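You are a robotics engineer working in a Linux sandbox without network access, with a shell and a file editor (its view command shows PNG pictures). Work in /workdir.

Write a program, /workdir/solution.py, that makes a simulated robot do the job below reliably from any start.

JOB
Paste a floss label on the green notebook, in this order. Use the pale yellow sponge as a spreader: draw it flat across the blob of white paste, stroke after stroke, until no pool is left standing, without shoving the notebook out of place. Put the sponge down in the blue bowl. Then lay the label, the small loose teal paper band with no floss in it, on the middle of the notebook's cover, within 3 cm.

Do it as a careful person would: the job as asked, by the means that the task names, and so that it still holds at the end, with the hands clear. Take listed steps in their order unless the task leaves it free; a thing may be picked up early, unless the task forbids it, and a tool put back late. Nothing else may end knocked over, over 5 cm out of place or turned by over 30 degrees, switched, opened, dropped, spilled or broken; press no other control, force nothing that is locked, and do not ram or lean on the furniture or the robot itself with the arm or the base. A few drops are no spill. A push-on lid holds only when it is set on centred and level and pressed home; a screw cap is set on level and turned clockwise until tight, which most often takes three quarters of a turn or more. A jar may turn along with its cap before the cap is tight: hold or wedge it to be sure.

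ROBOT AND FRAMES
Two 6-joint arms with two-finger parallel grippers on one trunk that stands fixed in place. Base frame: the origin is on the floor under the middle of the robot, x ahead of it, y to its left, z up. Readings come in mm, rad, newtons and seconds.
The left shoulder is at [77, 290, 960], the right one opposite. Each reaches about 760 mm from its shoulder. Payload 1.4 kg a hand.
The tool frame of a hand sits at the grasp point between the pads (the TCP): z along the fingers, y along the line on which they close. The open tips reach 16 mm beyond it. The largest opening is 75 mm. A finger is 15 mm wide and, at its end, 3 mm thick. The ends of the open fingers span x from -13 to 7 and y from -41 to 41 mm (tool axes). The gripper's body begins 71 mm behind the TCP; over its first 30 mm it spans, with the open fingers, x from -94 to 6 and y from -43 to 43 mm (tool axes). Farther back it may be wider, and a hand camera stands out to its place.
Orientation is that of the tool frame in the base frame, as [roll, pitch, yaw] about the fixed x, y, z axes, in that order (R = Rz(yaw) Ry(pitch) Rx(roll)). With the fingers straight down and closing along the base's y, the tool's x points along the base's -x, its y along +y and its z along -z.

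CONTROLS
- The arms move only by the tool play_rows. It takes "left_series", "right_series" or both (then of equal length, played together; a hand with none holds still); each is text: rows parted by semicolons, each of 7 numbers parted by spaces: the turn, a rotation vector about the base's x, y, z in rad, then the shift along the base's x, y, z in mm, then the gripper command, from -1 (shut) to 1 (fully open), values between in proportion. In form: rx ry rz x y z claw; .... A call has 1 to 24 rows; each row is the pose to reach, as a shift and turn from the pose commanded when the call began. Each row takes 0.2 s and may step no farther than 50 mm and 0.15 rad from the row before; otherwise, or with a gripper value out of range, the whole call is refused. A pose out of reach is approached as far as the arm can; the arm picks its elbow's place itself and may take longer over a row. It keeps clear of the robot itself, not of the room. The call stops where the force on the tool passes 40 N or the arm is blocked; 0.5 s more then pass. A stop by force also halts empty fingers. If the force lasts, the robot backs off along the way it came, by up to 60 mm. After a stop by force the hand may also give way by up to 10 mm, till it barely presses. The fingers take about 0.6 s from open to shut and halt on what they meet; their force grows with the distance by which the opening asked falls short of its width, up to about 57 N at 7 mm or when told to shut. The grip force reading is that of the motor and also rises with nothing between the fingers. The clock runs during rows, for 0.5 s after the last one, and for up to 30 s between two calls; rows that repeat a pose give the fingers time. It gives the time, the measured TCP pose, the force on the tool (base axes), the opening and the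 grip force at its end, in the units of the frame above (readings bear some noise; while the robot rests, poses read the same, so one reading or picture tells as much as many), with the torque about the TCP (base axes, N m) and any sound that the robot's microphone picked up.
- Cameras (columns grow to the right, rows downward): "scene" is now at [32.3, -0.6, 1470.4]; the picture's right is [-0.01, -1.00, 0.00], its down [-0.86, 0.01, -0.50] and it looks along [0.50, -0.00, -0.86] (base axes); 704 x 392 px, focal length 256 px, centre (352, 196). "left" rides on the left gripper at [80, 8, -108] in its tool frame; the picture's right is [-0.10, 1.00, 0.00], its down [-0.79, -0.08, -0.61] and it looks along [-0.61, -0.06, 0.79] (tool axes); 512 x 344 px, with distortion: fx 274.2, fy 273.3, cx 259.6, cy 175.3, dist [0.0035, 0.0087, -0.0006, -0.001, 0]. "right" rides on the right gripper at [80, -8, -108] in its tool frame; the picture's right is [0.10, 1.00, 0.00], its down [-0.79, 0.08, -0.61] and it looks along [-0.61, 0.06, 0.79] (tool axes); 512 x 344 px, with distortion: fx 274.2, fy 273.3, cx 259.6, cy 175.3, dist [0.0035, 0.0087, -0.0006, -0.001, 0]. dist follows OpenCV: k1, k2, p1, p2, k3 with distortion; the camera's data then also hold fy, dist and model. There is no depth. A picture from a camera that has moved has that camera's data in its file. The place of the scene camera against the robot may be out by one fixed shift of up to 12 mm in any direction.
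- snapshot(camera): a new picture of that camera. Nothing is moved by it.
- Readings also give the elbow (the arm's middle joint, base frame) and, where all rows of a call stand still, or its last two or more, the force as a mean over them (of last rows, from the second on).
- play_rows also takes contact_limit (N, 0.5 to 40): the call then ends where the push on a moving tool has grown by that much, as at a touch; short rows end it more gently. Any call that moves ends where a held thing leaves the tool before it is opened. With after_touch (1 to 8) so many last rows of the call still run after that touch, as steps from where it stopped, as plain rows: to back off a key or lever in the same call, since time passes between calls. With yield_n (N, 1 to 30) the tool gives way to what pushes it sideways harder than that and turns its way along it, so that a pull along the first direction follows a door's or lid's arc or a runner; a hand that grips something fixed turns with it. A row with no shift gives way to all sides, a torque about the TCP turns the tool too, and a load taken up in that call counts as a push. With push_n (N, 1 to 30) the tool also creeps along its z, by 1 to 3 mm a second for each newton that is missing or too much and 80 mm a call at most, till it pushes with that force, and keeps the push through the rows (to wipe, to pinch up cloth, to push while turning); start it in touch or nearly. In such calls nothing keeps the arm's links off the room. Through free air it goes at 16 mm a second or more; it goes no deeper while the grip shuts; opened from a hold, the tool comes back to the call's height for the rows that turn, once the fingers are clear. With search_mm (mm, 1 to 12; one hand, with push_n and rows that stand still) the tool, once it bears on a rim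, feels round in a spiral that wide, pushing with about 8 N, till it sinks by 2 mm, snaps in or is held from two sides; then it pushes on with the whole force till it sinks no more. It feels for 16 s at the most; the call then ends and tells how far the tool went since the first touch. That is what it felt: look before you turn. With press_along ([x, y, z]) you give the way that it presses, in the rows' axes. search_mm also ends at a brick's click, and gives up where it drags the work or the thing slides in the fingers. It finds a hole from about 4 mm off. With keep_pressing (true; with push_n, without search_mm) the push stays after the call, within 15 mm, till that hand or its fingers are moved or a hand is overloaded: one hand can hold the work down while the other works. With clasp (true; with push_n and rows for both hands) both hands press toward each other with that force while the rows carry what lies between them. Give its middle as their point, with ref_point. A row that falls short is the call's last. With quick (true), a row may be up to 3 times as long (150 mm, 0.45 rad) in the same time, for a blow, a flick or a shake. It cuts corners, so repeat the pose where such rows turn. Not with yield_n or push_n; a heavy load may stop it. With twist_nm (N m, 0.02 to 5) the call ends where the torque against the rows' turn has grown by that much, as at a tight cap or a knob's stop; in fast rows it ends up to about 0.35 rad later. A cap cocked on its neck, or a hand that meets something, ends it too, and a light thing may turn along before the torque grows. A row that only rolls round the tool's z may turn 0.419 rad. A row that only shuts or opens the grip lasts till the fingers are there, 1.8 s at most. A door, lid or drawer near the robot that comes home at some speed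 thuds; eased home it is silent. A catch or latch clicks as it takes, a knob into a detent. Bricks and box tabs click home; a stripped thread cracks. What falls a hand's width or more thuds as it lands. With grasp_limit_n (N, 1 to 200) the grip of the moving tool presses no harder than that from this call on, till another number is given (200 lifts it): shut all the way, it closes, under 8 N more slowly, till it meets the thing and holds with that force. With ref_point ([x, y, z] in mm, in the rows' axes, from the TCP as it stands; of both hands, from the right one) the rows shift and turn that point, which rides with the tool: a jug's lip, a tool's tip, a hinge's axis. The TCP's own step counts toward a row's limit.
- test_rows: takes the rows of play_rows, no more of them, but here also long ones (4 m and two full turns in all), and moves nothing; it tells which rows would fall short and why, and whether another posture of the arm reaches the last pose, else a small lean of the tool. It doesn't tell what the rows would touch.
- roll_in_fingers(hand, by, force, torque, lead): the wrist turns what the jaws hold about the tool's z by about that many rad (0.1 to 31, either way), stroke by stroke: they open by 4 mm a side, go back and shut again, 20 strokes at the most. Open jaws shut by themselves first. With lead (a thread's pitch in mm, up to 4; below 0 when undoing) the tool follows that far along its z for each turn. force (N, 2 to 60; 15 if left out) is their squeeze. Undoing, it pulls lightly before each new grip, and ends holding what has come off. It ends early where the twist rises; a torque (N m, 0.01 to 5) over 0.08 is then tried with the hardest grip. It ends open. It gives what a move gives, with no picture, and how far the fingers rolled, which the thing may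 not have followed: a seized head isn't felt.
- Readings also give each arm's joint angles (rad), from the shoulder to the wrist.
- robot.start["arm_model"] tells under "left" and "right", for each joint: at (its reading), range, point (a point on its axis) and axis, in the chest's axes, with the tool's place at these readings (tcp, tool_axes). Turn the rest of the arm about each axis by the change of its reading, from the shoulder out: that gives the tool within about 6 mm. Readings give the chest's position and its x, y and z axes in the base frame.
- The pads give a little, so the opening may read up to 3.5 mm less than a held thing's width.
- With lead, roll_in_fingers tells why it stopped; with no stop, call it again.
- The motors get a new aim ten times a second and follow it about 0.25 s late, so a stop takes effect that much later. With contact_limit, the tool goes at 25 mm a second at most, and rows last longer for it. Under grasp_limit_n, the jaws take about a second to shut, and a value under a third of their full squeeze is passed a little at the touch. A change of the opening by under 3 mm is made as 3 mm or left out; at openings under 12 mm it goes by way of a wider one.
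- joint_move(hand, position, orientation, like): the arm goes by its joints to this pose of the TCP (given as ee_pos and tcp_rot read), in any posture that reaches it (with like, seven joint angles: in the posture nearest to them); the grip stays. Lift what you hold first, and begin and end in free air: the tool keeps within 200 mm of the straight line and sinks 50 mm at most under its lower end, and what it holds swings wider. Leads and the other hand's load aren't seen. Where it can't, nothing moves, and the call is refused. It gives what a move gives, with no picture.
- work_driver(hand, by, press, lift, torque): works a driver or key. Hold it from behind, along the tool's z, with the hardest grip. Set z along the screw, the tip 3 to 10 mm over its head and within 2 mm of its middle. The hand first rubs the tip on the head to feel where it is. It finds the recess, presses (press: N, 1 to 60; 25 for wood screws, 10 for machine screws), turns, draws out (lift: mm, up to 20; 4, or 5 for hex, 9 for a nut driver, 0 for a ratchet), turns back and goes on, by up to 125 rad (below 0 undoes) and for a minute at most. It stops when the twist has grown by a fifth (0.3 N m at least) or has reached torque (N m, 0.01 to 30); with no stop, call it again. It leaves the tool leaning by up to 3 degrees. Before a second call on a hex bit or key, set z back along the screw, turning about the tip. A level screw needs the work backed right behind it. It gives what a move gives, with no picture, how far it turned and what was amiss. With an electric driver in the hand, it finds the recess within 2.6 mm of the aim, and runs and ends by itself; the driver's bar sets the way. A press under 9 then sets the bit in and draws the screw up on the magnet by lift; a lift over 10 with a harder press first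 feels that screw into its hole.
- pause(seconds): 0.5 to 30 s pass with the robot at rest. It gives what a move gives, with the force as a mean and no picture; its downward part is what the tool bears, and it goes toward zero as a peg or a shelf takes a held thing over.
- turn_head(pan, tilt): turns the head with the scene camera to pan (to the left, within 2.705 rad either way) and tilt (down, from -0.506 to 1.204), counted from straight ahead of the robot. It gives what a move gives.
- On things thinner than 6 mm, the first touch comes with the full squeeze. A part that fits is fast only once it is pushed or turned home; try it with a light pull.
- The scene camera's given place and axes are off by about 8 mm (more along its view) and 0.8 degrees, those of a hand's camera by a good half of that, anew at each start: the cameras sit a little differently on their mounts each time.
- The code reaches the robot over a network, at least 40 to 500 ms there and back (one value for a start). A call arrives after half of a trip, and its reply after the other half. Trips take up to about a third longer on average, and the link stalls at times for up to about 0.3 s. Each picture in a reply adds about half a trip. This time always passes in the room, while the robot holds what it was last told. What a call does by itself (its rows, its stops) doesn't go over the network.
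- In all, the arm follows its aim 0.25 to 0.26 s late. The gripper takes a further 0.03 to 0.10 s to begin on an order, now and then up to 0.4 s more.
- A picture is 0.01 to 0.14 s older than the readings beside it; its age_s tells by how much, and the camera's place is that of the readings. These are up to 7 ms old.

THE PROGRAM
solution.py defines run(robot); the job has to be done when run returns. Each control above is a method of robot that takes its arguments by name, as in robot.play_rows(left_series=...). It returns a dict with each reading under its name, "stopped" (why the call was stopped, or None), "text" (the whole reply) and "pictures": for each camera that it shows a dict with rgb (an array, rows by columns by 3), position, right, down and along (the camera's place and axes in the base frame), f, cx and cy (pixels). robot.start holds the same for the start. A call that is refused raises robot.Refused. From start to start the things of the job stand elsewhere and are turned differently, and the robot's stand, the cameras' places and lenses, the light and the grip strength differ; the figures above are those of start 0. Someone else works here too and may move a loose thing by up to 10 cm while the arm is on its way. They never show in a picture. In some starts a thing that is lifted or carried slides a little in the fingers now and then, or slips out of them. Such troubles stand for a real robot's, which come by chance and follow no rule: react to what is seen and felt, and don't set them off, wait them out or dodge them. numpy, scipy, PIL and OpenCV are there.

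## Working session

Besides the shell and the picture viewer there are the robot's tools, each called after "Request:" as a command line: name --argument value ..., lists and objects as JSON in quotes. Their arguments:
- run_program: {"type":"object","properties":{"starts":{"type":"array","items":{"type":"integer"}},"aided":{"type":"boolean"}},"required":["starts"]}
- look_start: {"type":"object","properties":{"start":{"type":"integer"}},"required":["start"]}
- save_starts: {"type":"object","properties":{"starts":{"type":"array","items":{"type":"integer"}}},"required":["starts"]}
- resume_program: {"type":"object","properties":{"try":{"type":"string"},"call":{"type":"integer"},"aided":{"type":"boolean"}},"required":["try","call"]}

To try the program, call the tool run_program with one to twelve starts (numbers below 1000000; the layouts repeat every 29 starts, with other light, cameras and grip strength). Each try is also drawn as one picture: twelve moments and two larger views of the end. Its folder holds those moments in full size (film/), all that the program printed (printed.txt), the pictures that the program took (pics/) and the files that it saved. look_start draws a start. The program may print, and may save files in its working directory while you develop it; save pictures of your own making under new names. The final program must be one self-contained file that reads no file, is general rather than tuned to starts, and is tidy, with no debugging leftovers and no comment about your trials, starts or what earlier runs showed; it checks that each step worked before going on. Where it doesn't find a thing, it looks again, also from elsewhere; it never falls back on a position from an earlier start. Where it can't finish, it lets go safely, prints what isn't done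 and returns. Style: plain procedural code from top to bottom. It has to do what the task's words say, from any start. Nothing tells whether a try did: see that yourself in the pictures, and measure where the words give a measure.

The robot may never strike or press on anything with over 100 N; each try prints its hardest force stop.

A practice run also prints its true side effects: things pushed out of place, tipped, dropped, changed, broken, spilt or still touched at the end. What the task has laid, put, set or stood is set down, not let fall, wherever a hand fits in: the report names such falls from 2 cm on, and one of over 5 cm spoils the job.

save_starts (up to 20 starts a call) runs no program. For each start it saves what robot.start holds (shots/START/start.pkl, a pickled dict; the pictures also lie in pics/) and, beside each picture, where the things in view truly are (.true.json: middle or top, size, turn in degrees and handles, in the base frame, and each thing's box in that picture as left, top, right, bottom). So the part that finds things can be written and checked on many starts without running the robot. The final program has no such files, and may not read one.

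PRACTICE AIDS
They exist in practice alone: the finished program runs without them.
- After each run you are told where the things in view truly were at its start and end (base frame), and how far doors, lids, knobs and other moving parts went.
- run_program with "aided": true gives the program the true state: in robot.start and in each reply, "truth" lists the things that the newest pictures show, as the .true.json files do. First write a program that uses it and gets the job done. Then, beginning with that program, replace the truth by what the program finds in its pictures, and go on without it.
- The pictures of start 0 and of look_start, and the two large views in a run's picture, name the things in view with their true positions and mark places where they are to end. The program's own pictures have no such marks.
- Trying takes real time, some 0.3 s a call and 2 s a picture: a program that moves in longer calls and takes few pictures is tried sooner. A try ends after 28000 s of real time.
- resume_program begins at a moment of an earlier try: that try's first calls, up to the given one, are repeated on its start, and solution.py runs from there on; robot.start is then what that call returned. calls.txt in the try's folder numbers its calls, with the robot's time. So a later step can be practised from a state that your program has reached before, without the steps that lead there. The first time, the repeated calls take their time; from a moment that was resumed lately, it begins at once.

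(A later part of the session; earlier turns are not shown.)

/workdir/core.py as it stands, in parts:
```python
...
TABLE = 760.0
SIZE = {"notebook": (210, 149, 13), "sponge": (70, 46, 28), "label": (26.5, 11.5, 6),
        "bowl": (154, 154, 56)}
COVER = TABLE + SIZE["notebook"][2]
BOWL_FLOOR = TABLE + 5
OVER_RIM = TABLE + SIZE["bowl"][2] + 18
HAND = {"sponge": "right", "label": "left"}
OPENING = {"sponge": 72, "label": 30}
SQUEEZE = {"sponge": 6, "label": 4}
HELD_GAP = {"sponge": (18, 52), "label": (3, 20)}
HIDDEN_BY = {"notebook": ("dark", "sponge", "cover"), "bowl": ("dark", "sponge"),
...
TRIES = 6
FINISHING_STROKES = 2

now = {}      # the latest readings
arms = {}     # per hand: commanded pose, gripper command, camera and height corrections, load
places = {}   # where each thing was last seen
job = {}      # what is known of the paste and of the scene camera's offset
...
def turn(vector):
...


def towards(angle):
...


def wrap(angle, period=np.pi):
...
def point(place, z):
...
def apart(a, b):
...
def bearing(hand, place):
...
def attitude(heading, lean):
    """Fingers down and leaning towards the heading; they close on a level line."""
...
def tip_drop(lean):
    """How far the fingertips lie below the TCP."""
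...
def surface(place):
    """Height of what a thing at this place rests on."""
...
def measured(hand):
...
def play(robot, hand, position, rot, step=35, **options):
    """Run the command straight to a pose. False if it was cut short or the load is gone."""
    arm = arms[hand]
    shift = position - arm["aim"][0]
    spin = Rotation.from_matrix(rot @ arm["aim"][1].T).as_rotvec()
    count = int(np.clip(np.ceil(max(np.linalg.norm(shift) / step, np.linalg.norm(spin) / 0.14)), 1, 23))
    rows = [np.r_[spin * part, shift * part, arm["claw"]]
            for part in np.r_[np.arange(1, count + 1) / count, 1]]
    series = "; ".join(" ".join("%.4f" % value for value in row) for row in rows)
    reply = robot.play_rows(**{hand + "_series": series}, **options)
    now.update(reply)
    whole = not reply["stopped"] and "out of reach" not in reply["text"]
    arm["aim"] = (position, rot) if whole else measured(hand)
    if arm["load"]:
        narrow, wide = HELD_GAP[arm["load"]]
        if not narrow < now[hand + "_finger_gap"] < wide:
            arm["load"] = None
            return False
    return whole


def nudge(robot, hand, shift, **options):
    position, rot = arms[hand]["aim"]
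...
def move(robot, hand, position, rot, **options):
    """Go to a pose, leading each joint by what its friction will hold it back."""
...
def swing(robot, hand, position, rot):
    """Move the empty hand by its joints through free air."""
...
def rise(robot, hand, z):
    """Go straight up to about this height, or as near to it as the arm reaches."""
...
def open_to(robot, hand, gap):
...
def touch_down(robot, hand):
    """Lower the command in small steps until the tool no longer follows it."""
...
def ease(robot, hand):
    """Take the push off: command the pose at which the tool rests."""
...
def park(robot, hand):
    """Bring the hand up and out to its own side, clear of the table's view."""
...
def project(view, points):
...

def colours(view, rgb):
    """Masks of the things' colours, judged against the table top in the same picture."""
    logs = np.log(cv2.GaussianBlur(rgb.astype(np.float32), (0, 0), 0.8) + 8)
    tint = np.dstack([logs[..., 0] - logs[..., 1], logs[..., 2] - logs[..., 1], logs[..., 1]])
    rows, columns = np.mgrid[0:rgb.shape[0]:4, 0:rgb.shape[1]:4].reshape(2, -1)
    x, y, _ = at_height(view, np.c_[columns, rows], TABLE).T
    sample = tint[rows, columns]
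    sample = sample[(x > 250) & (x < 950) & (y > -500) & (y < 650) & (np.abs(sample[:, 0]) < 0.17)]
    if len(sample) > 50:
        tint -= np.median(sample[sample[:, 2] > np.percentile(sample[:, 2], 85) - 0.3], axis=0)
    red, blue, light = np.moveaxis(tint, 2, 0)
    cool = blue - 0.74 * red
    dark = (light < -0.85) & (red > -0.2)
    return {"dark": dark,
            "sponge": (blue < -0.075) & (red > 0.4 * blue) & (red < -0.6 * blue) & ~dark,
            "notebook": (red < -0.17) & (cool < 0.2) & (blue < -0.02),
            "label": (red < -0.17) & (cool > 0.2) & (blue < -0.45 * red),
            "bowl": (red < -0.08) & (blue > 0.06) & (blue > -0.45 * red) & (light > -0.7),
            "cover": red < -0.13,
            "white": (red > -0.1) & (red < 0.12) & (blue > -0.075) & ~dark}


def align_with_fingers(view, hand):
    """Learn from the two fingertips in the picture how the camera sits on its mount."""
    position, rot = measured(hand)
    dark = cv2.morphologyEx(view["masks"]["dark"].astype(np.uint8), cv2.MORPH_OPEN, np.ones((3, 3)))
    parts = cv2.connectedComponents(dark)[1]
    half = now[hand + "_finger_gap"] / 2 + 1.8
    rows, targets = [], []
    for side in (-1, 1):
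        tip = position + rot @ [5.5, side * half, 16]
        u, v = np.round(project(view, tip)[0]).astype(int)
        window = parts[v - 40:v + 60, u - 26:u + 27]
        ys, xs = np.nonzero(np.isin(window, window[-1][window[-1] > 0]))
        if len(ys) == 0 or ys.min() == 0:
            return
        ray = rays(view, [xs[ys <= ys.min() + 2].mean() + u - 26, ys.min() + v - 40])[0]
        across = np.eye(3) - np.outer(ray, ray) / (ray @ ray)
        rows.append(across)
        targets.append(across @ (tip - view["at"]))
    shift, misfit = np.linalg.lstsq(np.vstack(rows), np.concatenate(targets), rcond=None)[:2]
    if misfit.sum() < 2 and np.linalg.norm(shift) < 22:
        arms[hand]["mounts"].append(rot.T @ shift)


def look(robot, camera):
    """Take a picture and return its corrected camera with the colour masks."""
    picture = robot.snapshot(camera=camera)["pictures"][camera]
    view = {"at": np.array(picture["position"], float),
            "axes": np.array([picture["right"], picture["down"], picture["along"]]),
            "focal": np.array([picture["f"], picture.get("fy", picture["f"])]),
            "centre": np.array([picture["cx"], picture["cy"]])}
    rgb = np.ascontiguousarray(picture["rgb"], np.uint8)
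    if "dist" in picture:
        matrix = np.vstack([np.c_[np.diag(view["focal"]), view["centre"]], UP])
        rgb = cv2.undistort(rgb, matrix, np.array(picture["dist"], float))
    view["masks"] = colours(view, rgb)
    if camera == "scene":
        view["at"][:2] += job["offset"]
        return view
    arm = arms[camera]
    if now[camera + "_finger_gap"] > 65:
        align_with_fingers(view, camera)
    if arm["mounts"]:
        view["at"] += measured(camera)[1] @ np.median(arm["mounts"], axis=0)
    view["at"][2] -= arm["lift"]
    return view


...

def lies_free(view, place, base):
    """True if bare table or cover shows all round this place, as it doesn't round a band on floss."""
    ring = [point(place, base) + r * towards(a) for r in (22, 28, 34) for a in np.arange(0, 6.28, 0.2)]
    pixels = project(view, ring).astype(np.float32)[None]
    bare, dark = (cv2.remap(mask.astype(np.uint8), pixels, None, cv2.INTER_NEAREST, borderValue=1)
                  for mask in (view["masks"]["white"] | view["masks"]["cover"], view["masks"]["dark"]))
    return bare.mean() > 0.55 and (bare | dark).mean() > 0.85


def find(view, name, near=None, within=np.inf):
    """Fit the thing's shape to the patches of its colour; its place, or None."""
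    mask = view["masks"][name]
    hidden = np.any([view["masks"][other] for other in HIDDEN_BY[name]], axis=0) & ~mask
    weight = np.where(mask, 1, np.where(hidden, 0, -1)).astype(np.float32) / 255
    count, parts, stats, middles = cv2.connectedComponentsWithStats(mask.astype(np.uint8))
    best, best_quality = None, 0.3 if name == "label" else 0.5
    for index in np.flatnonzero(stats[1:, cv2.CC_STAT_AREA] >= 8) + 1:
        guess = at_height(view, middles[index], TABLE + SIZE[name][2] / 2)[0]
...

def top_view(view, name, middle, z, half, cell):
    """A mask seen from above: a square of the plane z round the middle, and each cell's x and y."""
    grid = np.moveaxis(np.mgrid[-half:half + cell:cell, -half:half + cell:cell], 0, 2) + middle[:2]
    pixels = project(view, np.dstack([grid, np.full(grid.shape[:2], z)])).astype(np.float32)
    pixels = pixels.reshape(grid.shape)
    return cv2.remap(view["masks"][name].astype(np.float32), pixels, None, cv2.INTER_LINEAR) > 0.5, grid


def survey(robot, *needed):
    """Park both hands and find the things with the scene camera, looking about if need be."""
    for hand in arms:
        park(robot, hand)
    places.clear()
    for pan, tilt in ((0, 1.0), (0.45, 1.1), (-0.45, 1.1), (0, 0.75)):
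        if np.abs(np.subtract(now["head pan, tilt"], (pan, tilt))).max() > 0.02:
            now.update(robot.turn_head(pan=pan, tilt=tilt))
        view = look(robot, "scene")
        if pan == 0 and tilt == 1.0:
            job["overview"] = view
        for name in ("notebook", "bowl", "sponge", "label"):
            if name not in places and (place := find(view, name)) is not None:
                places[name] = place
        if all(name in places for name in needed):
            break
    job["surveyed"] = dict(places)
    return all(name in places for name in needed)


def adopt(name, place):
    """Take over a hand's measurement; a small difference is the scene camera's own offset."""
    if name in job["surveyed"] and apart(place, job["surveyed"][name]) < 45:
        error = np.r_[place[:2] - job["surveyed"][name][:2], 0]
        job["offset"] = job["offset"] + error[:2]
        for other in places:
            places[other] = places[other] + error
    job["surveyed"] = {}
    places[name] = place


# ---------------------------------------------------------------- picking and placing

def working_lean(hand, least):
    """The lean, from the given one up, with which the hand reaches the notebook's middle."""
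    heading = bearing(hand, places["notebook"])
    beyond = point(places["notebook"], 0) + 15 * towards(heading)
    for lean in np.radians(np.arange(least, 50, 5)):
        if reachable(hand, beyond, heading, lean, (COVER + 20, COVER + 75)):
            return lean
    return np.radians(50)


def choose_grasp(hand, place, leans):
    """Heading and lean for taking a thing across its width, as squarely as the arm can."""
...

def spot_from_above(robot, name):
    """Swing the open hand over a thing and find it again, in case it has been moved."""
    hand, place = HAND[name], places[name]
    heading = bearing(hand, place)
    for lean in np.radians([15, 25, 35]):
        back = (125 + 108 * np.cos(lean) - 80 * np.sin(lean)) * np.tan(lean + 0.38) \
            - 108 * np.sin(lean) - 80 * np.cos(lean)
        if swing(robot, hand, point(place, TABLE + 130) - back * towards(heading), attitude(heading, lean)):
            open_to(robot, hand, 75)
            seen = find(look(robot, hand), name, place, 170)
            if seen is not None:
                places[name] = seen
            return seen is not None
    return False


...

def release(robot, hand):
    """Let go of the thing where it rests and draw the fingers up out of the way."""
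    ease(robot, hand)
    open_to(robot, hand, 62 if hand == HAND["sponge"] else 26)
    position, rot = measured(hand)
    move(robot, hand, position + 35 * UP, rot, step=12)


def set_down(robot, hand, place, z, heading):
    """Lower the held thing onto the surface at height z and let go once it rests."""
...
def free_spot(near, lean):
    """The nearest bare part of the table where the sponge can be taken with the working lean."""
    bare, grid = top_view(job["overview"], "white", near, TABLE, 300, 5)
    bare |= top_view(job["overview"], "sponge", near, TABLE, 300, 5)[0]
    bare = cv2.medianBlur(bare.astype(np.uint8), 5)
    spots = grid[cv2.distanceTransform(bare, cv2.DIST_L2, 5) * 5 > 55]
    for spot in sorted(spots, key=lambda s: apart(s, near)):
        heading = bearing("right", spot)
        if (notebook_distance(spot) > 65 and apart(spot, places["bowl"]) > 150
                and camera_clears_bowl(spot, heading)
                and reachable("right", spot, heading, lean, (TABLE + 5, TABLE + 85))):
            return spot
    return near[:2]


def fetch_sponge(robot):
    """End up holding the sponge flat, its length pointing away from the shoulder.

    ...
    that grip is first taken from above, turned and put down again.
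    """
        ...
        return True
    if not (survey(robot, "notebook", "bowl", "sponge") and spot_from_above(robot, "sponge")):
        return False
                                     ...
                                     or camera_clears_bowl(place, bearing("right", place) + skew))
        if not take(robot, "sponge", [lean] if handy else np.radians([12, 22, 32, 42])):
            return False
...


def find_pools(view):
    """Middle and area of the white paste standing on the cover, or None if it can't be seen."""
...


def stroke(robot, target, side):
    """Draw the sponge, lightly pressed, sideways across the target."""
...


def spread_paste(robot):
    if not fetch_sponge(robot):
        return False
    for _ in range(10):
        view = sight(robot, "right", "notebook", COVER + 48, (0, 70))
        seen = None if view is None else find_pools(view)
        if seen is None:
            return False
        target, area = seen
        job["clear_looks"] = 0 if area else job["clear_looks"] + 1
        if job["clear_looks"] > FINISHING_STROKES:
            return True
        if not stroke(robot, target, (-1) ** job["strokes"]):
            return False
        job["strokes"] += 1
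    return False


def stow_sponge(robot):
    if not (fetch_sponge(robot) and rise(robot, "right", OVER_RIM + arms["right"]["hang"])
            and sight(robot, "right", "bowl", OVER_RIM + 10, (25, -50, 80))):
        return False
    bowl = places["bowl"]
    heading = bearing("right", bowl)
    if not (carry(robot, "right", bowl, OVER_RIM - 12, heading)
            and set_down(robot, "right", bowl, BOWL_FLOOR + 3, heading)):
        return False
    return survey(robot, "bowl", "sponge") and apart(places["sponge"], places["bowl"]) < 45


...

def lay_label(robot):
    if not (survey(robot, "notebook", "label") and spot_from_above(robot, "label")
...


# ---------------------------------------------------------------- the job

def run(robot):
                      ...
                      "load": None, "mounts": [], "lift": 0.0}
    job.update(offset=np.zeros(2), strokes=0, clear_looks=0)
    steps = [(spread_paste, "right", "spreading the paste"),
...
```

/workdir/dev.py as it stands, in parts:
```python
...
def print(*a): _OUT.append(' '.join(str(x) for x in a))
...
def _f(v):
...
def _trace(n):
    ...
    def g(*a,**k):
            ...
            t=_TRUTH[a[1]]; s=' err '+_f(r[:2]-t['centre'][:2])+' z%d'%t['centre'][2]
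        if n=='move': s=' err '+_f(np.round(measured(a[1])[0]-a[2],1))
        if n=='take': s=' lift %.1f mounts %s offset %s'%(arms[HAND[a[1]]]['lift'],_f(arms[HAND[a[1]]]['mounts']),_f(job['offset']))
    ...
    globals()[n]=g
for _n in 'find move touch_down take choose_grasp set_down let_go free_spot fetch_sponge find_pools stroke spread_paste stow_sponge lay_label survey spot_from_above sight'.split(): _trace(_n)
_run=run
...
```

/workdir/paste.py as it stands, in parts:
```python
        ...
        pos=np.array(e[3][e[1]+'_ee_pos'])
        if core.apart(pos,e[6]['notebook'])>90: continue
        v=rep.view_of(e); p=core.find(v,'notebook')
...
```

```bash
cd /workdir; python3 - <<'EOF'
s=open('core.py').read()
def rep(a,b,n=1):
    global s
    assert s.count(a)==n,(s.count(a),a)
    s=s.replace(a,b)
def between(a,b,new):
    global s
    i=s.index(a); j=s.index(b,i); s=s[:i]+new+s[j:]
rep('''FINISHING_STROKES = 2
''','''LOAD_AHEAD = 5                  # the middle of a held thing lies this far beyond the TCP
STROKE_LINES = (0, -12, 10)     # the strokes pass the blob's middle at these distances in turn
''')
rep('''    whole = not reply["stopped"] and "out of reach" not in reply["text"]
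    arm["aim"] = (position, rot) if whole else measured(hand)
    if arm["load"]:
        narrow, wide = HELD_GAP[arm["load"]]
        if not narrow < now[hand + "_finger_gap"] < wide:
            arm["load"] = None
            return False
    return whole
''','''    whole = not reply["stopped"] and "out of reach" not in reply["text"]
    arm["aim"] = (position, rot) if whole else measured(hand)
    if arm["load"]:
        narrow, wide = HELD_GAP[arm["load"]]
        if not narrow < now[hand + "_finger_gap"] < wide:
            arm["load"] = None
            return False
        if "left the tool" in (reply["stopped"] or ""):   # it has only turned in the fingers
            return play(robot, hand, position, rot, step, **options)
    return whole
''')
rep('''def colours(view, rgb):
    """Masks of the things' colours, judged against the table top in the same picture."""''',
'''def sort_colours(view, rgb):
    """Add masks of the things' colours, judged against the table top in the same picture."""''')
between('''    return {"dark": dark,''','''def align_with_fingers''','''    view["redness"] = red
    view["masks"] = {
        "dark": dark,
        "sponge": (blue < -0.075) & (red > 0.4 * blue) & (red < -0.6 * blue) & ~dark,
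        "notebook": (red < -0.17) & (cool < 0.2) & (blue < -0.02),
        "label": (red < -0.17) & (cool > 0.2) & (blue < -0.45 * red),
        "bowl": (red < -0.08) & (blue > 0.06) & (blue > -0.45 * red) & (light > -0.7),
        "cover": red < -0.13,   # the notebook with the glare on it
        "white": (np.abs(red) < 0.1) & (blue > -0.075) & ~dark}


''')
rep('''    view["masks"] = colours(view, rgb)''','''    sort_colours(view, rgb)''')
rep('''_finger_gap"] > 65:''','''_finger_gap"] > 73.5:''')
between('def top_view(','def survey(','''def square(middle, half, cell):
    """The x and y of the cells of a square round the middle."""
    return np.moveaxis(np.mgrid[-half:half + cell:cell, -half:half + cell:cell], 0, 2) + middle[:2]


def top_view(view, layer, grid, z, outside=0):
    """A layer of the picture as it lies on the cells of a level grid at height z."""
    pixels = project(view, np.dstack([grid, np.full(grid.shape[:2], z)])).reshape(grid.shape)
    return cv2.remap(layer.astype(np.float32), pixels.astype(np.float32), None, cv2.INTER_LINEAR,
                     borderValue=outside)


''')
between('def lies_free(','def find(','''def lies_free(view, place, base):
    """True if bare table or cover shows all round this place, as it doesn't round a band on floss."""
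    grid = square(place, 34, 2)
    ring = np.abs(np.linalg.norm(grid - place[:2], axis=2) - 28) < 6
    bare = top_view(view, view["masks"]["white"] | view["masks"]["cover"], grid, base, 1)[ring].mean()
    return bare > 0.55 and bare + top_view(view, view["masks"]["dark"], grid, base)[ring].mean() > 0.85


''')
rep('''    job["surveyed"] = dict(places)
''','')
between('def adopt(','# ---------------------------------------------------------------- picking','''def track(view, name, within):
    """Find a thing anew from a hand. A small change is an error of the cameras and holds for all things."""
    seen = find(view, name, places[name], within)
    if seen is None:
        return False
    change = np.r_[seen[:2] - places[name][:2], 0]
    if np.linalg.norm(change) < 40:
        job["offset"] = job["offset"] + change[:2]
        for other in places:
            places[other] = places[other] + change
    places[name] = seen
    return True


''')
rep("+ 15 * towards(heading)","+ 25 * towards(heading)")
between('def spot_from_above(','def release(','''def look_from_above(robot, hand, place):
    """Swing the empty hand to where its camera looks down on a place; the view, or None."""
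    heading = bearing(hand, place)
    for lean, back in ((15, 45), (25, 80), (35, 150)):
        eye = point(place, TABLE + 130) - back * towards(heading)
        if swing(robot, hand, eye, attitude(heading, np.radians(lean))) and open_to(robot, hand, 75):
            return look(robot, hand)
    return None


def feel_beside(robot, name, rot, floor):
    """Lower the open fingers on both sides of a thing until they touch what it lies on."""
    hand, place = HAND[name], places[name]
    arms[hand]["claw"] = OPENING[name] / 37.5 - 1
    return (move(robot, hand, point(place, floor + SIZE[name][2] + 12), rot)
            and move(robot, hand, point(place, floor + 7), rot, step=15) and touch_down(robot, hand))


def take(robot, name, leans):
    """Close in on a thing by sight, feel the surface beside it, grip it and lift it.

    It is looked at again at every stage, since it may be moved while the hand is on its way.
    """
    hand, arm = HAND[name], arms[HAND[name]]
    for _ in range(6):
        planned = places[name]
        grasp = choose_grasp(hand, planned, leans)
        if grasp is None:
            return False
        heading, lean = grasp
        rot, base = attitude(heading, lean), surface(planned)
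        floor = base + tip_drop(lean) + arm["lift"]
        if not (move(robot, hand, point(planned, floor + SIZE[name][2] + 22), rot)
                and track(look(robot, hand), name, 130)):
            return False
        aimed = places[name]
        if apart(aimed, planned) > 8 or abs(wrap(aimed[2] - planned[2])) > 0.2:
            continue
        if not feel_beside(robot, name, rot, floor):
            return False
        touched = measured(hand)[0]
        raised = touched[2] - base - tip_drop(lean)
        if raised < 11:
            arm["lift"] = raised
        elif name == "label" or raised > 22:
            return False
        if track(look(robot, hand), name, 50) and apart(places[name], touched) < LEEWAY[name]:
            break
        rise(robot, hand, touched[2] + SIZE[name][2] + 22)
    else:
        return False
    if name == "sponge":   # gripped a little higher, so that it stands out below the fingertips
        middle = (aimed + places[name]) / 2
        move(robot, hand, point(middle, touched[2] + (8 if raised < 11 else 3)), rot)
    else:
        ease(robot, hand)
    arm.update(claw=-1, load=name, lean=lean, firm=raised < 11)
    if not nudge(robot, hand, np.zeros(3), grasp_limit_n=SQUEEZE[name]):
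        return False
    position = measured(hand)[0]
    arm.update(hang=position[2] - base, origin=(position + LOAD_AHEAD * towards(heading), base, heading))
    return rise(robot, hand, (OVER_RIM if base == BOWL_FLOOR else COVER + 22) + arm["hang"])


def approach(robot, name):
    """Bring the hand over a thing and find it again from there."""
    view = look_from_above(robot, HAND[name], places[name])
    return view is not None and track(view, name, 170)


def carry(robot, hand, place, z, heading, **options):
    """Bring the underside of the held thing, level, to this place and height."""
    arm = arms[hand]
    return move(robot, hand, point(place, z + arm["hang"]) - LOAD_AHEAD * towards(heading),
                attitude(heading, arm["lean"]), **options)


def sight(robot, hand, name, z, viewpoints):
    """Carry the load over a thing and find that anew; the view, or None.

    The viewpoints are tried in turn. Each is given as (beyond, to the left of) the thing.
    """
    for viewpoint in viewpoints:
        for _ in range(3):
            place = places[name]
            heading = bearing(hand, place)
            eye = point(place, 0) + turn([0, 0, heading])[:, :2] @ viewpoint
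            if not (arms[hand]["load"] and carry(robot, hand, eye, z, heading)):
                break
            view = look(robot, hand)
            seen = find(view, name, place, 200)
            if seen is None:
                break
            places[name] = seen
            if apart(seen, place) < 25:
                return view
    return None


''')
rep('''HELD_GAP = {''','''LEEWAY = {"sponge": 18, "label": 6}
HELD_GAP = {''')
between('''    bare, grid = top_view(job["overview"]''','''    spots = grid''','''    view, grid = job["overview"], square(near, 300, 5)
    bare = top_view(view, view["masks"]["white"] | view["masks"]["sponge"], grid, TABLE) > 0.5
    bare = cv2.medianBlur(bare.astype(np.uint8), 5)
''')
rep('''spot_from_above(robot, "sponge")''','''approach(robot, "sponge")''')
rep('''[lean] if handy else np.radians([12, 22, 32, 42])''','''lean + np.radians([0, 6, 12]) if handy else np.radians([12, 22, 32, 42])''')
between('def find_pools(','def stroke(','''def find_paste(view):
    """The points of the cover with a standing pool and those with specks; None if it can't be seen."""
    book, masks = places["notebook"], view["masks"]
    grid = square(book, 90, 1)
    white = np.uint8(top_view(view, masks["white"], grid, COVER + 1) > 0.5)
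    pool = cv2.morphologyEx(white, cv2.MORPH_OPEN, np.ones((7, 7))) > 0   # wider than the lettering
    if "blob" not in job:
        inner = np.abs((grid - book[:2]) @ turn([0, 0, book[2]])[:2, :2]) < np.array(SIZE["notebook"][:2]) / 2 - 25
        count, parts, stats, _ = cv2.connectedComponentsWithStats(np.uint8(pool & inner.all(axis=2)))
        if count < 2 or stats[1:, cv2.CC_STAT_AREA].max() < 300:
            return None
        blob = grid[parts == 1 + np.argmax(stats[1:, cv2.CC_STAT_AREA])]
        job.update(blob=blob.mean(axis=0) - book[:2], blob_radius=np.sqrt(len(blob) / np.pi))
    disc = np.linalg.norm(grid - book[:2] - job["blob"], axis=2) < job["blob_radius"] + 7
    hidden = np.uint8(top_view(view, masks["dark"] | masks["sponge"], grid, COVER + 1, 1) > 0.5)
    if hidden[disc].mean() > 0.3:
        return None
    redness = cv2.GaussianBlur(top_view(view, view["redness"], grid, COVER + 1), (0, 0), 0.8)
    specks = cv2.morphologyEx(redness, cv2.MORPH_TOPHAT, np.ones((11, 11))) > 0.11
    return grid[pool & disc], grid[specks & disc]


''')
between('def spread_paste(','def stow_sponge(','''def spread_paste(robot):
    """Stroke along every line once, then at whatever paste still shows."""
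    if not fetch_sponge(robot):
        return False
    for _ in range(10):
        view = sight(robot, "right", "notebook", COVER + 36, [(-15, -62), (-60, 62)])
        paste = None if view is None else find_paste(view)
        if paste is None:
            return False
        pool, specks = paste
        count = job["strokes"]
        target = point(places["notebook"][:2] + job["blob"], 0)
        if count < len(STROKE_LINES):
            target += STROKE_LINES[count] * towards(bearing("right", target))
        elif len(pool):
            target = pool.mean(axis=0)
        elif len(specks) > 2 and count < 7:   # a mark that outlasts so many strokes is no paste
            target = specks.mean(axis=0)
        else:
            return True
        if not stroke(robot, target, (-1) ** count):
            return False
        job["strokes"] += 1
    return False


''')
rep("(25, -50, 80))","[(-25, 0), (50, 0), (-70, 70)])")
between('def lay_label(','# ---------------------------------------------------------------- the job','''def locate_label(robot):
    """Find the notebook and the label; where the scene camera misses the label, the left hand looks."""
    if survey(robot, "notebook", "label"):
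        return True
    if "notebook" in places:
        for spot in (places["notebook"], (480, 230), (480, 400), (340, 300)):
            view = look_from_above(robot, "left", spot)
            if view is not None and (seen := find(view, "label")) is not None:
                places["label"] = seen
                track(view, "notebook", 60)
                places["label"] = seen
                park(robot, "left")
                return True
    return False


def lay_label(robot):
    if not (locate_label(robot) and approach(robot, "label")
            and take(robot, "label", working_lean("left", 25) + np.radians([0, 8, 16]))
            and sight(robot, "left", "notebook", COVER + 28, [(-80, 0), (-10, 0)])):
        return False
    aim = places["notebook"][:2] - job["miss"]
    heading = bearing("left", aim)
    if not (carry(robot, "left", aim, COVER + 20, heading) and set_down(robot, "left", aim, COVER, heading)
            and locate_label(robot)):
        return False
    miss = (places["label"] - places["notebook"])[:2]
    if np.linalg.norm(miss) < 45:
        job["miss"] = job["miss"] + miss
    return np.linalg.norm(miss) < 20


''')
rep("strokes=0, clear_looks=0)","miss=np.zeros(2), strokes=0)")
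open('core.py','w').write(s)
d=open('dev.py').read()
d=d.replace("find_pools","find_paste").replace("spot_from_above sight","approach sight locate_label")
d=d.replace("""        if n=='move': s=""","""        if n=='find_paste' and r is not None:
            print('find_paste',len(r[0]),len(r[1]),_f(job['blob']),_f(job['blob_radius'])); return r
        if n=='move': s=""")
open('dev.py','w').write(d)
import numpy as np
for l in (15,25,35):
    lean=np.radians(l); print((125 + 108 * np.cos(lean) - 80 * np.sin(lean)) * np.tan(lean + 0.38) - 108 * np.sin(lean) - 80 * np.cos(lean))
EOF
cat core.py dev.py > solution.py; python3 scn.py | cut -d'|' -f4 | tr '\n' ' '; sed -i 's/>90: continue/>110: continue/' paste.py
```

```text
50.68033961257086
82.99931378041498
128.34510496465543
 labe NONE(hid) 0.22s  labe [  1. -11.] 0.23s  labe [26. 25.] 0.22s  labe [14. -0.] 0.26s  labe [21. -0.] 0.23s  labe [10. -8.] 0.29s  labe [-5. -8.] 0.22s  labe [20. 26.] 0.28s  labe [33. 32.] 0.24s  labe [-6. -0.] 0.22s  labe NONE 0.26s  labe [14. 11.] 0.27s  labe [-12.  -4.] 0.21s  labe [-1.  3.] 0.25s  labe NONE 0.21s  labe [-8. -3.] 0.22s  labe [2. 5.] 0.21s  labe [10. -2.] 0.21s  labe [ -4. -12.] 0.21s  labe NONE 0.17s 
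```

Request:
run_program --starts '[11,12,13,14,15,16,17,18,19,6]' --aided true

```text
start 11: the program ran to its end; ended at 201 s after 141 calls; force stops 0; side effects: none; picture: runs/013_start11/film.png
truly, at the start (base frame, mm): dabbing sponge middle [317.0, -200.0, 774.0]; water bowl top [407.0, -394.0, 765.0], turned 141.0 degrees; empty skein band middle [299.0, 224.0, 763.0], turned -141.0 degrees; pattern notebook middle [440.0, 50.0, 766.0], turned 0.0 degrees; water bowl middle [407.0, -394.0, 788.0], turned 141.0 degrees; floss cone middle [615.0, -320.0, 824.0], turned -90.0 degrees; winder chuck middle [615.0, -430.0, 806.0], turned to 0.0 degrees (shut 0.0, open 360.0); practice hoop middle [640.0, -148.0, 765.0], turned -70.0 degrees; winder crank middle [584.0, -530.0, 823.0], turned to 0.0 degrees (shut 0.0, open 360.0); empty spool middle [715.0, -350.0, 780.0], turned -90.0 degrees; empty spool middle [730.0, -305.0, 780.0], turned -90.0 degrees
truly, at the end (base frame, mm): dabbing sponge middle [413.0, -395.0, 779.0]; water bowl top [407.0, -394.0, 765.0], turned 141.0 degrees; empty skein band middle [435.0, 61.0, 776.0], turned 125.0 degrees; pattern notebook middle [440.0, 50.0, 766.0], turned 0.0 degrees; water bowl middle [407.0, -394.0, 788.0], turned 141.0 degrees
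truly, parts that move: winder chuck turns from 0 (shut) to 360 (open) degrees: 0 at the start, 0 to 0 on the way, 0 at the end; winder crank turns from 0 (shut) to 360 (open) degrees: 0 at the start, 0 to 0 on the way, 0 at the end
Done: the paste is spread, the sponge is in the bowl and the label is  strokes 7

start 12: the program ran to its end; ended at 263 s after 193 calls; force stops 0; side effects: none; picture: runs/013_start12/film.png
truly, at the start (base frame, mm): dabbing sponge middle [371.0, -125.0, 774.0]; water bowl top [430.0, -363.0, 765.0], turned 97.0 degrees; empty skein band middle [491.0, 397.0, 763.0], turned -82.0 degrees; pattern notebook middle [440.0, 50.0, 766.0], turned 0.0 degrees; water bowl middle [430.0, -363.0, 788.0], turned 97.0 degrees; practice hoop middle [640.0, -148.0, 765.0], turned -70.0 degrees
truly, at the end (base frame, mm): dabbing sponge middle [328.0, -171.0, 774.0]; water bowl top [430.0, -363.0, 765.0], turned 97.0 degrees; empty skein band middle [491.0, 397.0, 763.0], turned -82.0 degrees; pattern notebook middle [440.0, 50.0, 766.0], turned 0.0 degrees; water bowl middle [430.0, -363.0, 788.0], turned 97.0 degrees
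truly, parts that move: winder chuck turns from 0 (shut) to 360 (open) degrees: 0 at the start, 0 to 0 on the way, 0 at the end; winder crank turns from 0 (shut) to 360 (open) degrees: 0 at the start, 0 to 0 on the way, 0 at the end; practice hoop screw turns from -360 (shut) to 0 (open) degrees: 0 at the start, 0 to 0 on the way, 0 at the end
free_spot [367 -110 2.20] 0.61 -> [367 -140]  | spread_paste -> False  | free_spot [346 -150 0.51] 0.61 -> [346 -155]  | free_spot [337 -159 0.47] 0.61 -> [337 -159]  | free_spot [329 -163 3.64] 0.61 -> [329 -163]  | fetch_sponge -> False  | spread_paste -> False  | approach sponge -> False  | fetch_sponge -> False  | spread_paste -> False  | approach sponge -> False  | fetch_sponge -> False  | spread_paste -> False  | approach sponge -> False  strokes 1

start 13: the program ran to its end; ended at 199 s after 165 calls; force stops 0; side effects: none; picture: runs/013_start13/film.png
truly, at the start (base frame, mm): dabbing sponge middle [329.0, -161.0, 774.0]; water bowl top [390.0, -331.0, 765.0], turned -50.0 degrees; empty skein band middle [466.0, 430.0, 763.0], turned -168.0 degrees; pattern notebook middle [440.0, 50.0, 766.0], turned 0.0 degrees; water bowl middle [390.0, -331.0, 788.0], turned -50.0 degrees; practice hoop middle [640.0, -148.0, 765.0], turned -70.0 degrees; floss cone middle [615.0, -320.0, 824.0], turned -90.0 degrees
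truly, at the end (base frame, mm): dabbing sponge middle [394.0, -331.0, 779.0]; water bowl top [390.0, -331.0, 765.0], turned -50.0 degrees; empty skein band middle [428.0, 51.0, 776.0], turned 164.0 degrees; pattern notebook middle [440.0, 50.0, 766.0], turned 0.0 degrees; water bowl middle [390.0, -331.0, 788.0], turned -50.0 degrees
truly, parts that move: winder chuck turns from 0 (shut) to 360 (open) degrees: 0 at the start, 0 to 0 on the way, 0 at the end; winder crank turns from 0 (shut) to 360 (open) degrees: 0 at the start, 0 to 0 on the way, 0 at the end; hoop thumb screw turns from -360 (shut) to 360 (open) degrees: -0 at the start, -0 to -0 on the way, -0 at the end
free_spot [330 -158 -0.70] 0.61 -> [330 -158]  |     #130 play t159 [425.7, 56.7, 808.3] F[0.3, 0.5, 0.2] gap 0.0/19.8  | lay_label -> False  | Done: the paste is spread, the sponge is in the bowl and the label is  strokes 3

start 14: the program ran to its end; ended at 140 s after 112 calls; force stops 0; side effects: none; picture: runs/013_start14/film.png
truly, at the start (base frame, mm): dabbing sponge middle [520.0, -177.0, 774.0]; water bowl top [510.0, -393.0, 765.0], turned -49.0 degrees; empty skein band middle [583.0, 138.0, 763.0], turned -160.0 degrees; pattern notebook middle [540.0, 0.0, 766.0], turned 0.0 degrees; water bowl middle [510.0, -393.0, 788.0], turned -49.0 degrees
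truly, at the end (base frame, mm): dabbing sponge middle [516.0, -396.0, 779.0]; water bowl top [510.0, -393.0, 765.0], turned -48.0 degrees; empty skein band middle [529.0, 7.0, 776.0], turned 130.0 degrees; pattern notebook middle [540.0, 0.0, 766.0], turned 0.0 degrees
truly, parts that move: winder chuck turns from 0 (shut) to 360 (open) degrees: 0 at the start, 0 to 0 on the way, 0 at the end; winder crank turns from 0 (shut) to 360 (open) degrees: 0 at the start, 0 to 0 on the way, 0 at the end
    #96 play t119 [578.6, 140.2, 775.0] F[1.3, -1.2, 0.2] gap 5.4/52.6 | Done: the paste is spread, the sponge is in the bowl and the label is  strokes 3

start 15: the program ran to its end; ended at 124 s after 97 calls; force stops 0; side effects: none; picture: runs/013_start15/film.png
truly, at the start (base frame, mm): dabbing sponge middle [417.0, -79.0, 774.0]; water bowl top [408.0, -316.0, 765.0], turned -116.0 degrees; empty skein band middle [336.0, 266.0, 763.0], turned -44.0 degrees; pattern notebook middle [440.0, 100.0, 766.0], turned 0.0 degrees; water bowl middle [408.0, -316.0, 788.0], turned -116.0 degrees; practice hoop middle [640.0, -98.0, 765.0], turned -70.0 degrees; floss cone middle [615.0, -270.0, 824.0], turned -90.0 degrees; winder chuck middle [615.0, -380.0, 806.0], turned to 0.0 degrees (shut 0.0, open 360.0)
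truly, at the end (base frame, mm): dabbing sponge middle [409.0, -317.0, 779.0]; water bowl top [408.0, -317.0, 765.0], turned -116.0 degrees; empty skein band middle [432.0, 98.0, 776.0], turned -47.0 degrees; pattern notebook middle [440.0, 100.0, 766.0], turned 0.0 degrees; water bowl middle [408.0, -317.0, 788.0], turned -116.0 degrees
truly, parts that move: winder chuck turns from 0 (shut) to 360 (open) degrees: 0 at the start, 0 to 0 on the way, 0 at the end; winder crank turns from 0 (shut) to 360 (open) degrees: 0 at the start, 0 to 0 on the way, 0 at the end; hoop thumb screw turns from -360 (shut) to 360 (open) degrees: -0 at the start, -0 to -0 on the way, -0 at the end
Done: the paste is spread, the sponge is in the bowl and the label is  strokes 3

start 16: the program ran to its end; ended at 272 s after 207 calls; force stops 0; side effects: empty band on the floor; empty band was dropped, not set down; picture: runs/013_start16/film.png
truly, at the start (base frame, mm): dabbing sponge middle [474.0, -236.0, 774.0]; water bowl top [569.0, -396.0, 765.0], turned 138.0 degrees; empty skein band middle [416.0, 324.0, 763.0], turned 95.0 degrees; pattern notebook middle [540.0, 50.0, 766.0], turned 0.0 degrees; water bowl middle [569.0, -396.0, 788.0], turned 138.0 degrees
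truly, at the end (base frame, mm): dabbing sponge middle [568.0, -400.0, 779.0]; water bowl top [569.0, -396.0, 765.0], turned 138.0 degrees; pattern notebook middle [540.0, 50.0, 766.0], turned 0.0 degrees
truly, parts that move: winder chuck turns from 0 (shut) to 360 (open) degrees: 0 at the start, 0 to 0 on the way, 0 at the end; winder crank turns from 0 (shut) to 360 (open) degrees: 0 at the start, 0 to 0 on the way, 0 at the end; die slide slides from 0 (shut) to 80 (open) mm: 0 at the start, 0 to 0 on the way, 0 at the end; hoop thumb screw turns from -360 (shut) to 360 (open) degrees: -0 at the start, -0 to -0 on the way, -0 at the end
take label [0.44 0.58 0.72] -> False  lift 2.1 mounts ([1.51 -3.90 4.8 | lay_label -> False  | survey notebook label -> False  | locate_label -> False  | lay_label -> False  | survey notebook label -> False  | locate_label -> False  | lay_label -> False  | survey notebook label -> False  | locate_label -> False  | lay_label -> False  | survey notebook label -> False  | locate_label -> False  | lay_label -> False  strokes 3

start 17: the program ran to its end; ended at 154 s after 131 calls; force stops 0; side effects: none; picture: runs/013_start17/film.png
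truly, at the start (base frame, mm): dabbing sponge middle [423.0, -129.0, 774.0]; empty skein band middle [395.0, 211.0, 763.0], turned -19.0 degrees; pattern notebook middle [540.0, 50.0, 766.0], turned 0.0 degrees; water bowl middle [511.0, -332.0, 788.0], turned 74.0 degrees
truly, at the end (base frame, mm): dabbing sponge middle [518.0, -333.0, 779.0]; water bowl top [511.0, -332.0, 765.0], turned 74.0 degrees; empty skein band middle [537.0, 51.0, 776.0], turned -45.0 degrees; pattern notebook middle [540.0, 50.0, 766.0], turned 0.0 degrees
truly, parts that move: winder chuck turns from 0 (shut) to 360 (open) degrees: 0 at the start, 0 to 0 on the way, 0 at the end; winder crank turns from 0 (shut) to 360 (open) degrees: 0 at the start, 0 to 0 on the way, 0 at the end
free_spot [418 -117 2.63] 0.70 -> [433 -117]  | Done: the paste is spread, the sponge is in the bowl and the label is  strokes 3

start 18: the program ran to its end; ended at 204 s after 131 calls; force stops 0; side effects: none; picture: runs/013_start18/film.png
truly, at the start (base frame, mm): dabbing sponge middle [366.0, -111.0, 774.0]; water bowl top [500.0, -356.0, 765.0], turned 83.0 degrees; empty skein band middle [440.0, 343.0, 763.0], turned 133.0 degrees; pattern notebook middle [490.0, 50.0, 766.0], turned 0.0 degrees; water bowl middle [500.0, -356.0, 788.0], turned 83.0 degrees; practice hoop middle [690.0, -148.0, 765.0], turned -70.0 degrees; floss cone middle [665.0, -320.0, 824.0], turned -90.0 degrees
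truly, at the end (base frame, mm): dabbing sponge middle [506.0, -360.0, 779.0]; water bowl top [500.0, -356.0, 765.0], turned 83.0 degrees; empty skein band middle [492.0, 51.0, 776.0], turned 128.0 degrees; pattern notebook middle [490.0, 50.0, 766.0], turned 0.0 degrees
truly, parts that move: winder chuck turns from 0 (shut) to 360 (open) degrees: 0 at the start, 0 to 0 on the way, 0 at the end; winder crank turns from 0 (shut) to 360 (open) degrees: 0 at the start, 0 to 0 on the way, 0 at the end; hoop thumb screw turns from -360 (shut) to 360 (open) degrees: -0 at the start, -0 to -0 on the way, -0 at the end
Done: the paste is spread, the sponge is in the bowl and the label is  strokes 6

start 19: the program ran to its end; ended at 174 s after 120 calls; force stops 0; side effects: none; picture: runs/013_start19/film.png
truly, at the start (base frame, mm): dabbing sponge middle [408.0, -193.0, 774.0]; water bowl top [473.0, -337.0, 765.0], turned -4.0 degrees; empty skein band middle [554.0, 237.0, 763.0], turned -4.0 degrees; pattern notebook middle [490.0, 0.0, 766.0], turned 0.0 degrees; water bowl middle [473.0, -337.0, 788.0], turned -4.0 degrees; practice hoop middle [690.0, -198.0, 765.0], turned -70.0 degrees
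truly, at the end (base frame, mm): dabbing sponge middle [479.0, -338.0, 779.0]; water bowl top [473.0, -337.0, 765.0], turned -4.0 degrees; empty skein band middle [482.0, 2.0, 776.0], turned -56.0 degrees; pattern notebook middle [490.0, 0.0, 766.0], turned 0.0 degrees; water bowl middle [473.0, -337.0, 788.0], turned -4.0 degrees
truly, parts that move: winder chuck turns from 0 (shut) to 360 (open) degrees: 0 at the start, 0 to 0 on the way, 0 at the end; winder crank turns from 0 (shut) to 360 (open) degrees: 0 at the start, 0 to 0 on the way, 0 at the end; practice hoop screw turns from -360 (shut) to 0 (open) degrees: 0 at the start, 0 to 0 on the way, 0 at the end; hoop thumb screw turns from -360 (shut) to 360 (open) degrees: -0 at the start, -0 to -0 on the way, -0 at the end
    #86 play t125 [552.4, 236.5, 810.5] F[0.5, 0.4, -0.7] gap 0.0/34.8 | take label [0.44 0.58 0.72] -> False  lift -2.8 mounts ([-0.21 3.08 1. | lay_label -> False  | Done: the paste is spread, the sponge is in the bowl and the label is  strokes 3

start 6: the program ran to its end; ended at 164 s after 134 calls; force stops 1, the hardest at 40 N; side effects: none; picture: runs/013_start6/film.png
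truly, at the start (base frame, mm): dabbing sponge middle [498.0, -110.0, 774.0]; water bowl top [449.0, -322.0, 765.0], turned -107.0 degrees; empty skein band middle [400.0, 214.0, 763.0], turned 21.0 degrees; pattern notebook middle [540.0, 45.0, 766.0], turned 2.0 degrees; water bowl middle [449.0, -322.0, 788.0], turned -107.0 degrees
truly, at the end (base frame, mm): dabbing sponge middle [449.0, -324.0, 779.0]; water bowl top [449.0, -322.0, 765.0], turned -107.0 degrees; empty skein band middle [524.0, 51.0, 776.0], turned -47.0 degrees; pattern notebook middle [540.0, 45.0, 766.0], turned 2.0 degrees; water bowl middle [449.0, -322.0, 788.0], turned -107.0 degrees
truly, parts that move: winder chuck turns from 0 (shut) to 360 (open) degrees: 0 at the start, 0 to 0 on the way, 0 at the end; winder crank turns from 0 (shut) to 360 (open) degrees: 0 at the start, 0 to 0 on the way, 0 at the end
    #98 play t120 [397.5, 221.9, 776.4] F[0.0, -0.7, 0.4] gap 0.0/0.0  | take label [0.44 0.58 0.72] -> False  lift -5.8 mounts ([2.42 -1.30 -3 | lay_label -> False  | Done: the paste is spread, the sponge is in the bowl and the label is  strokes 3
```

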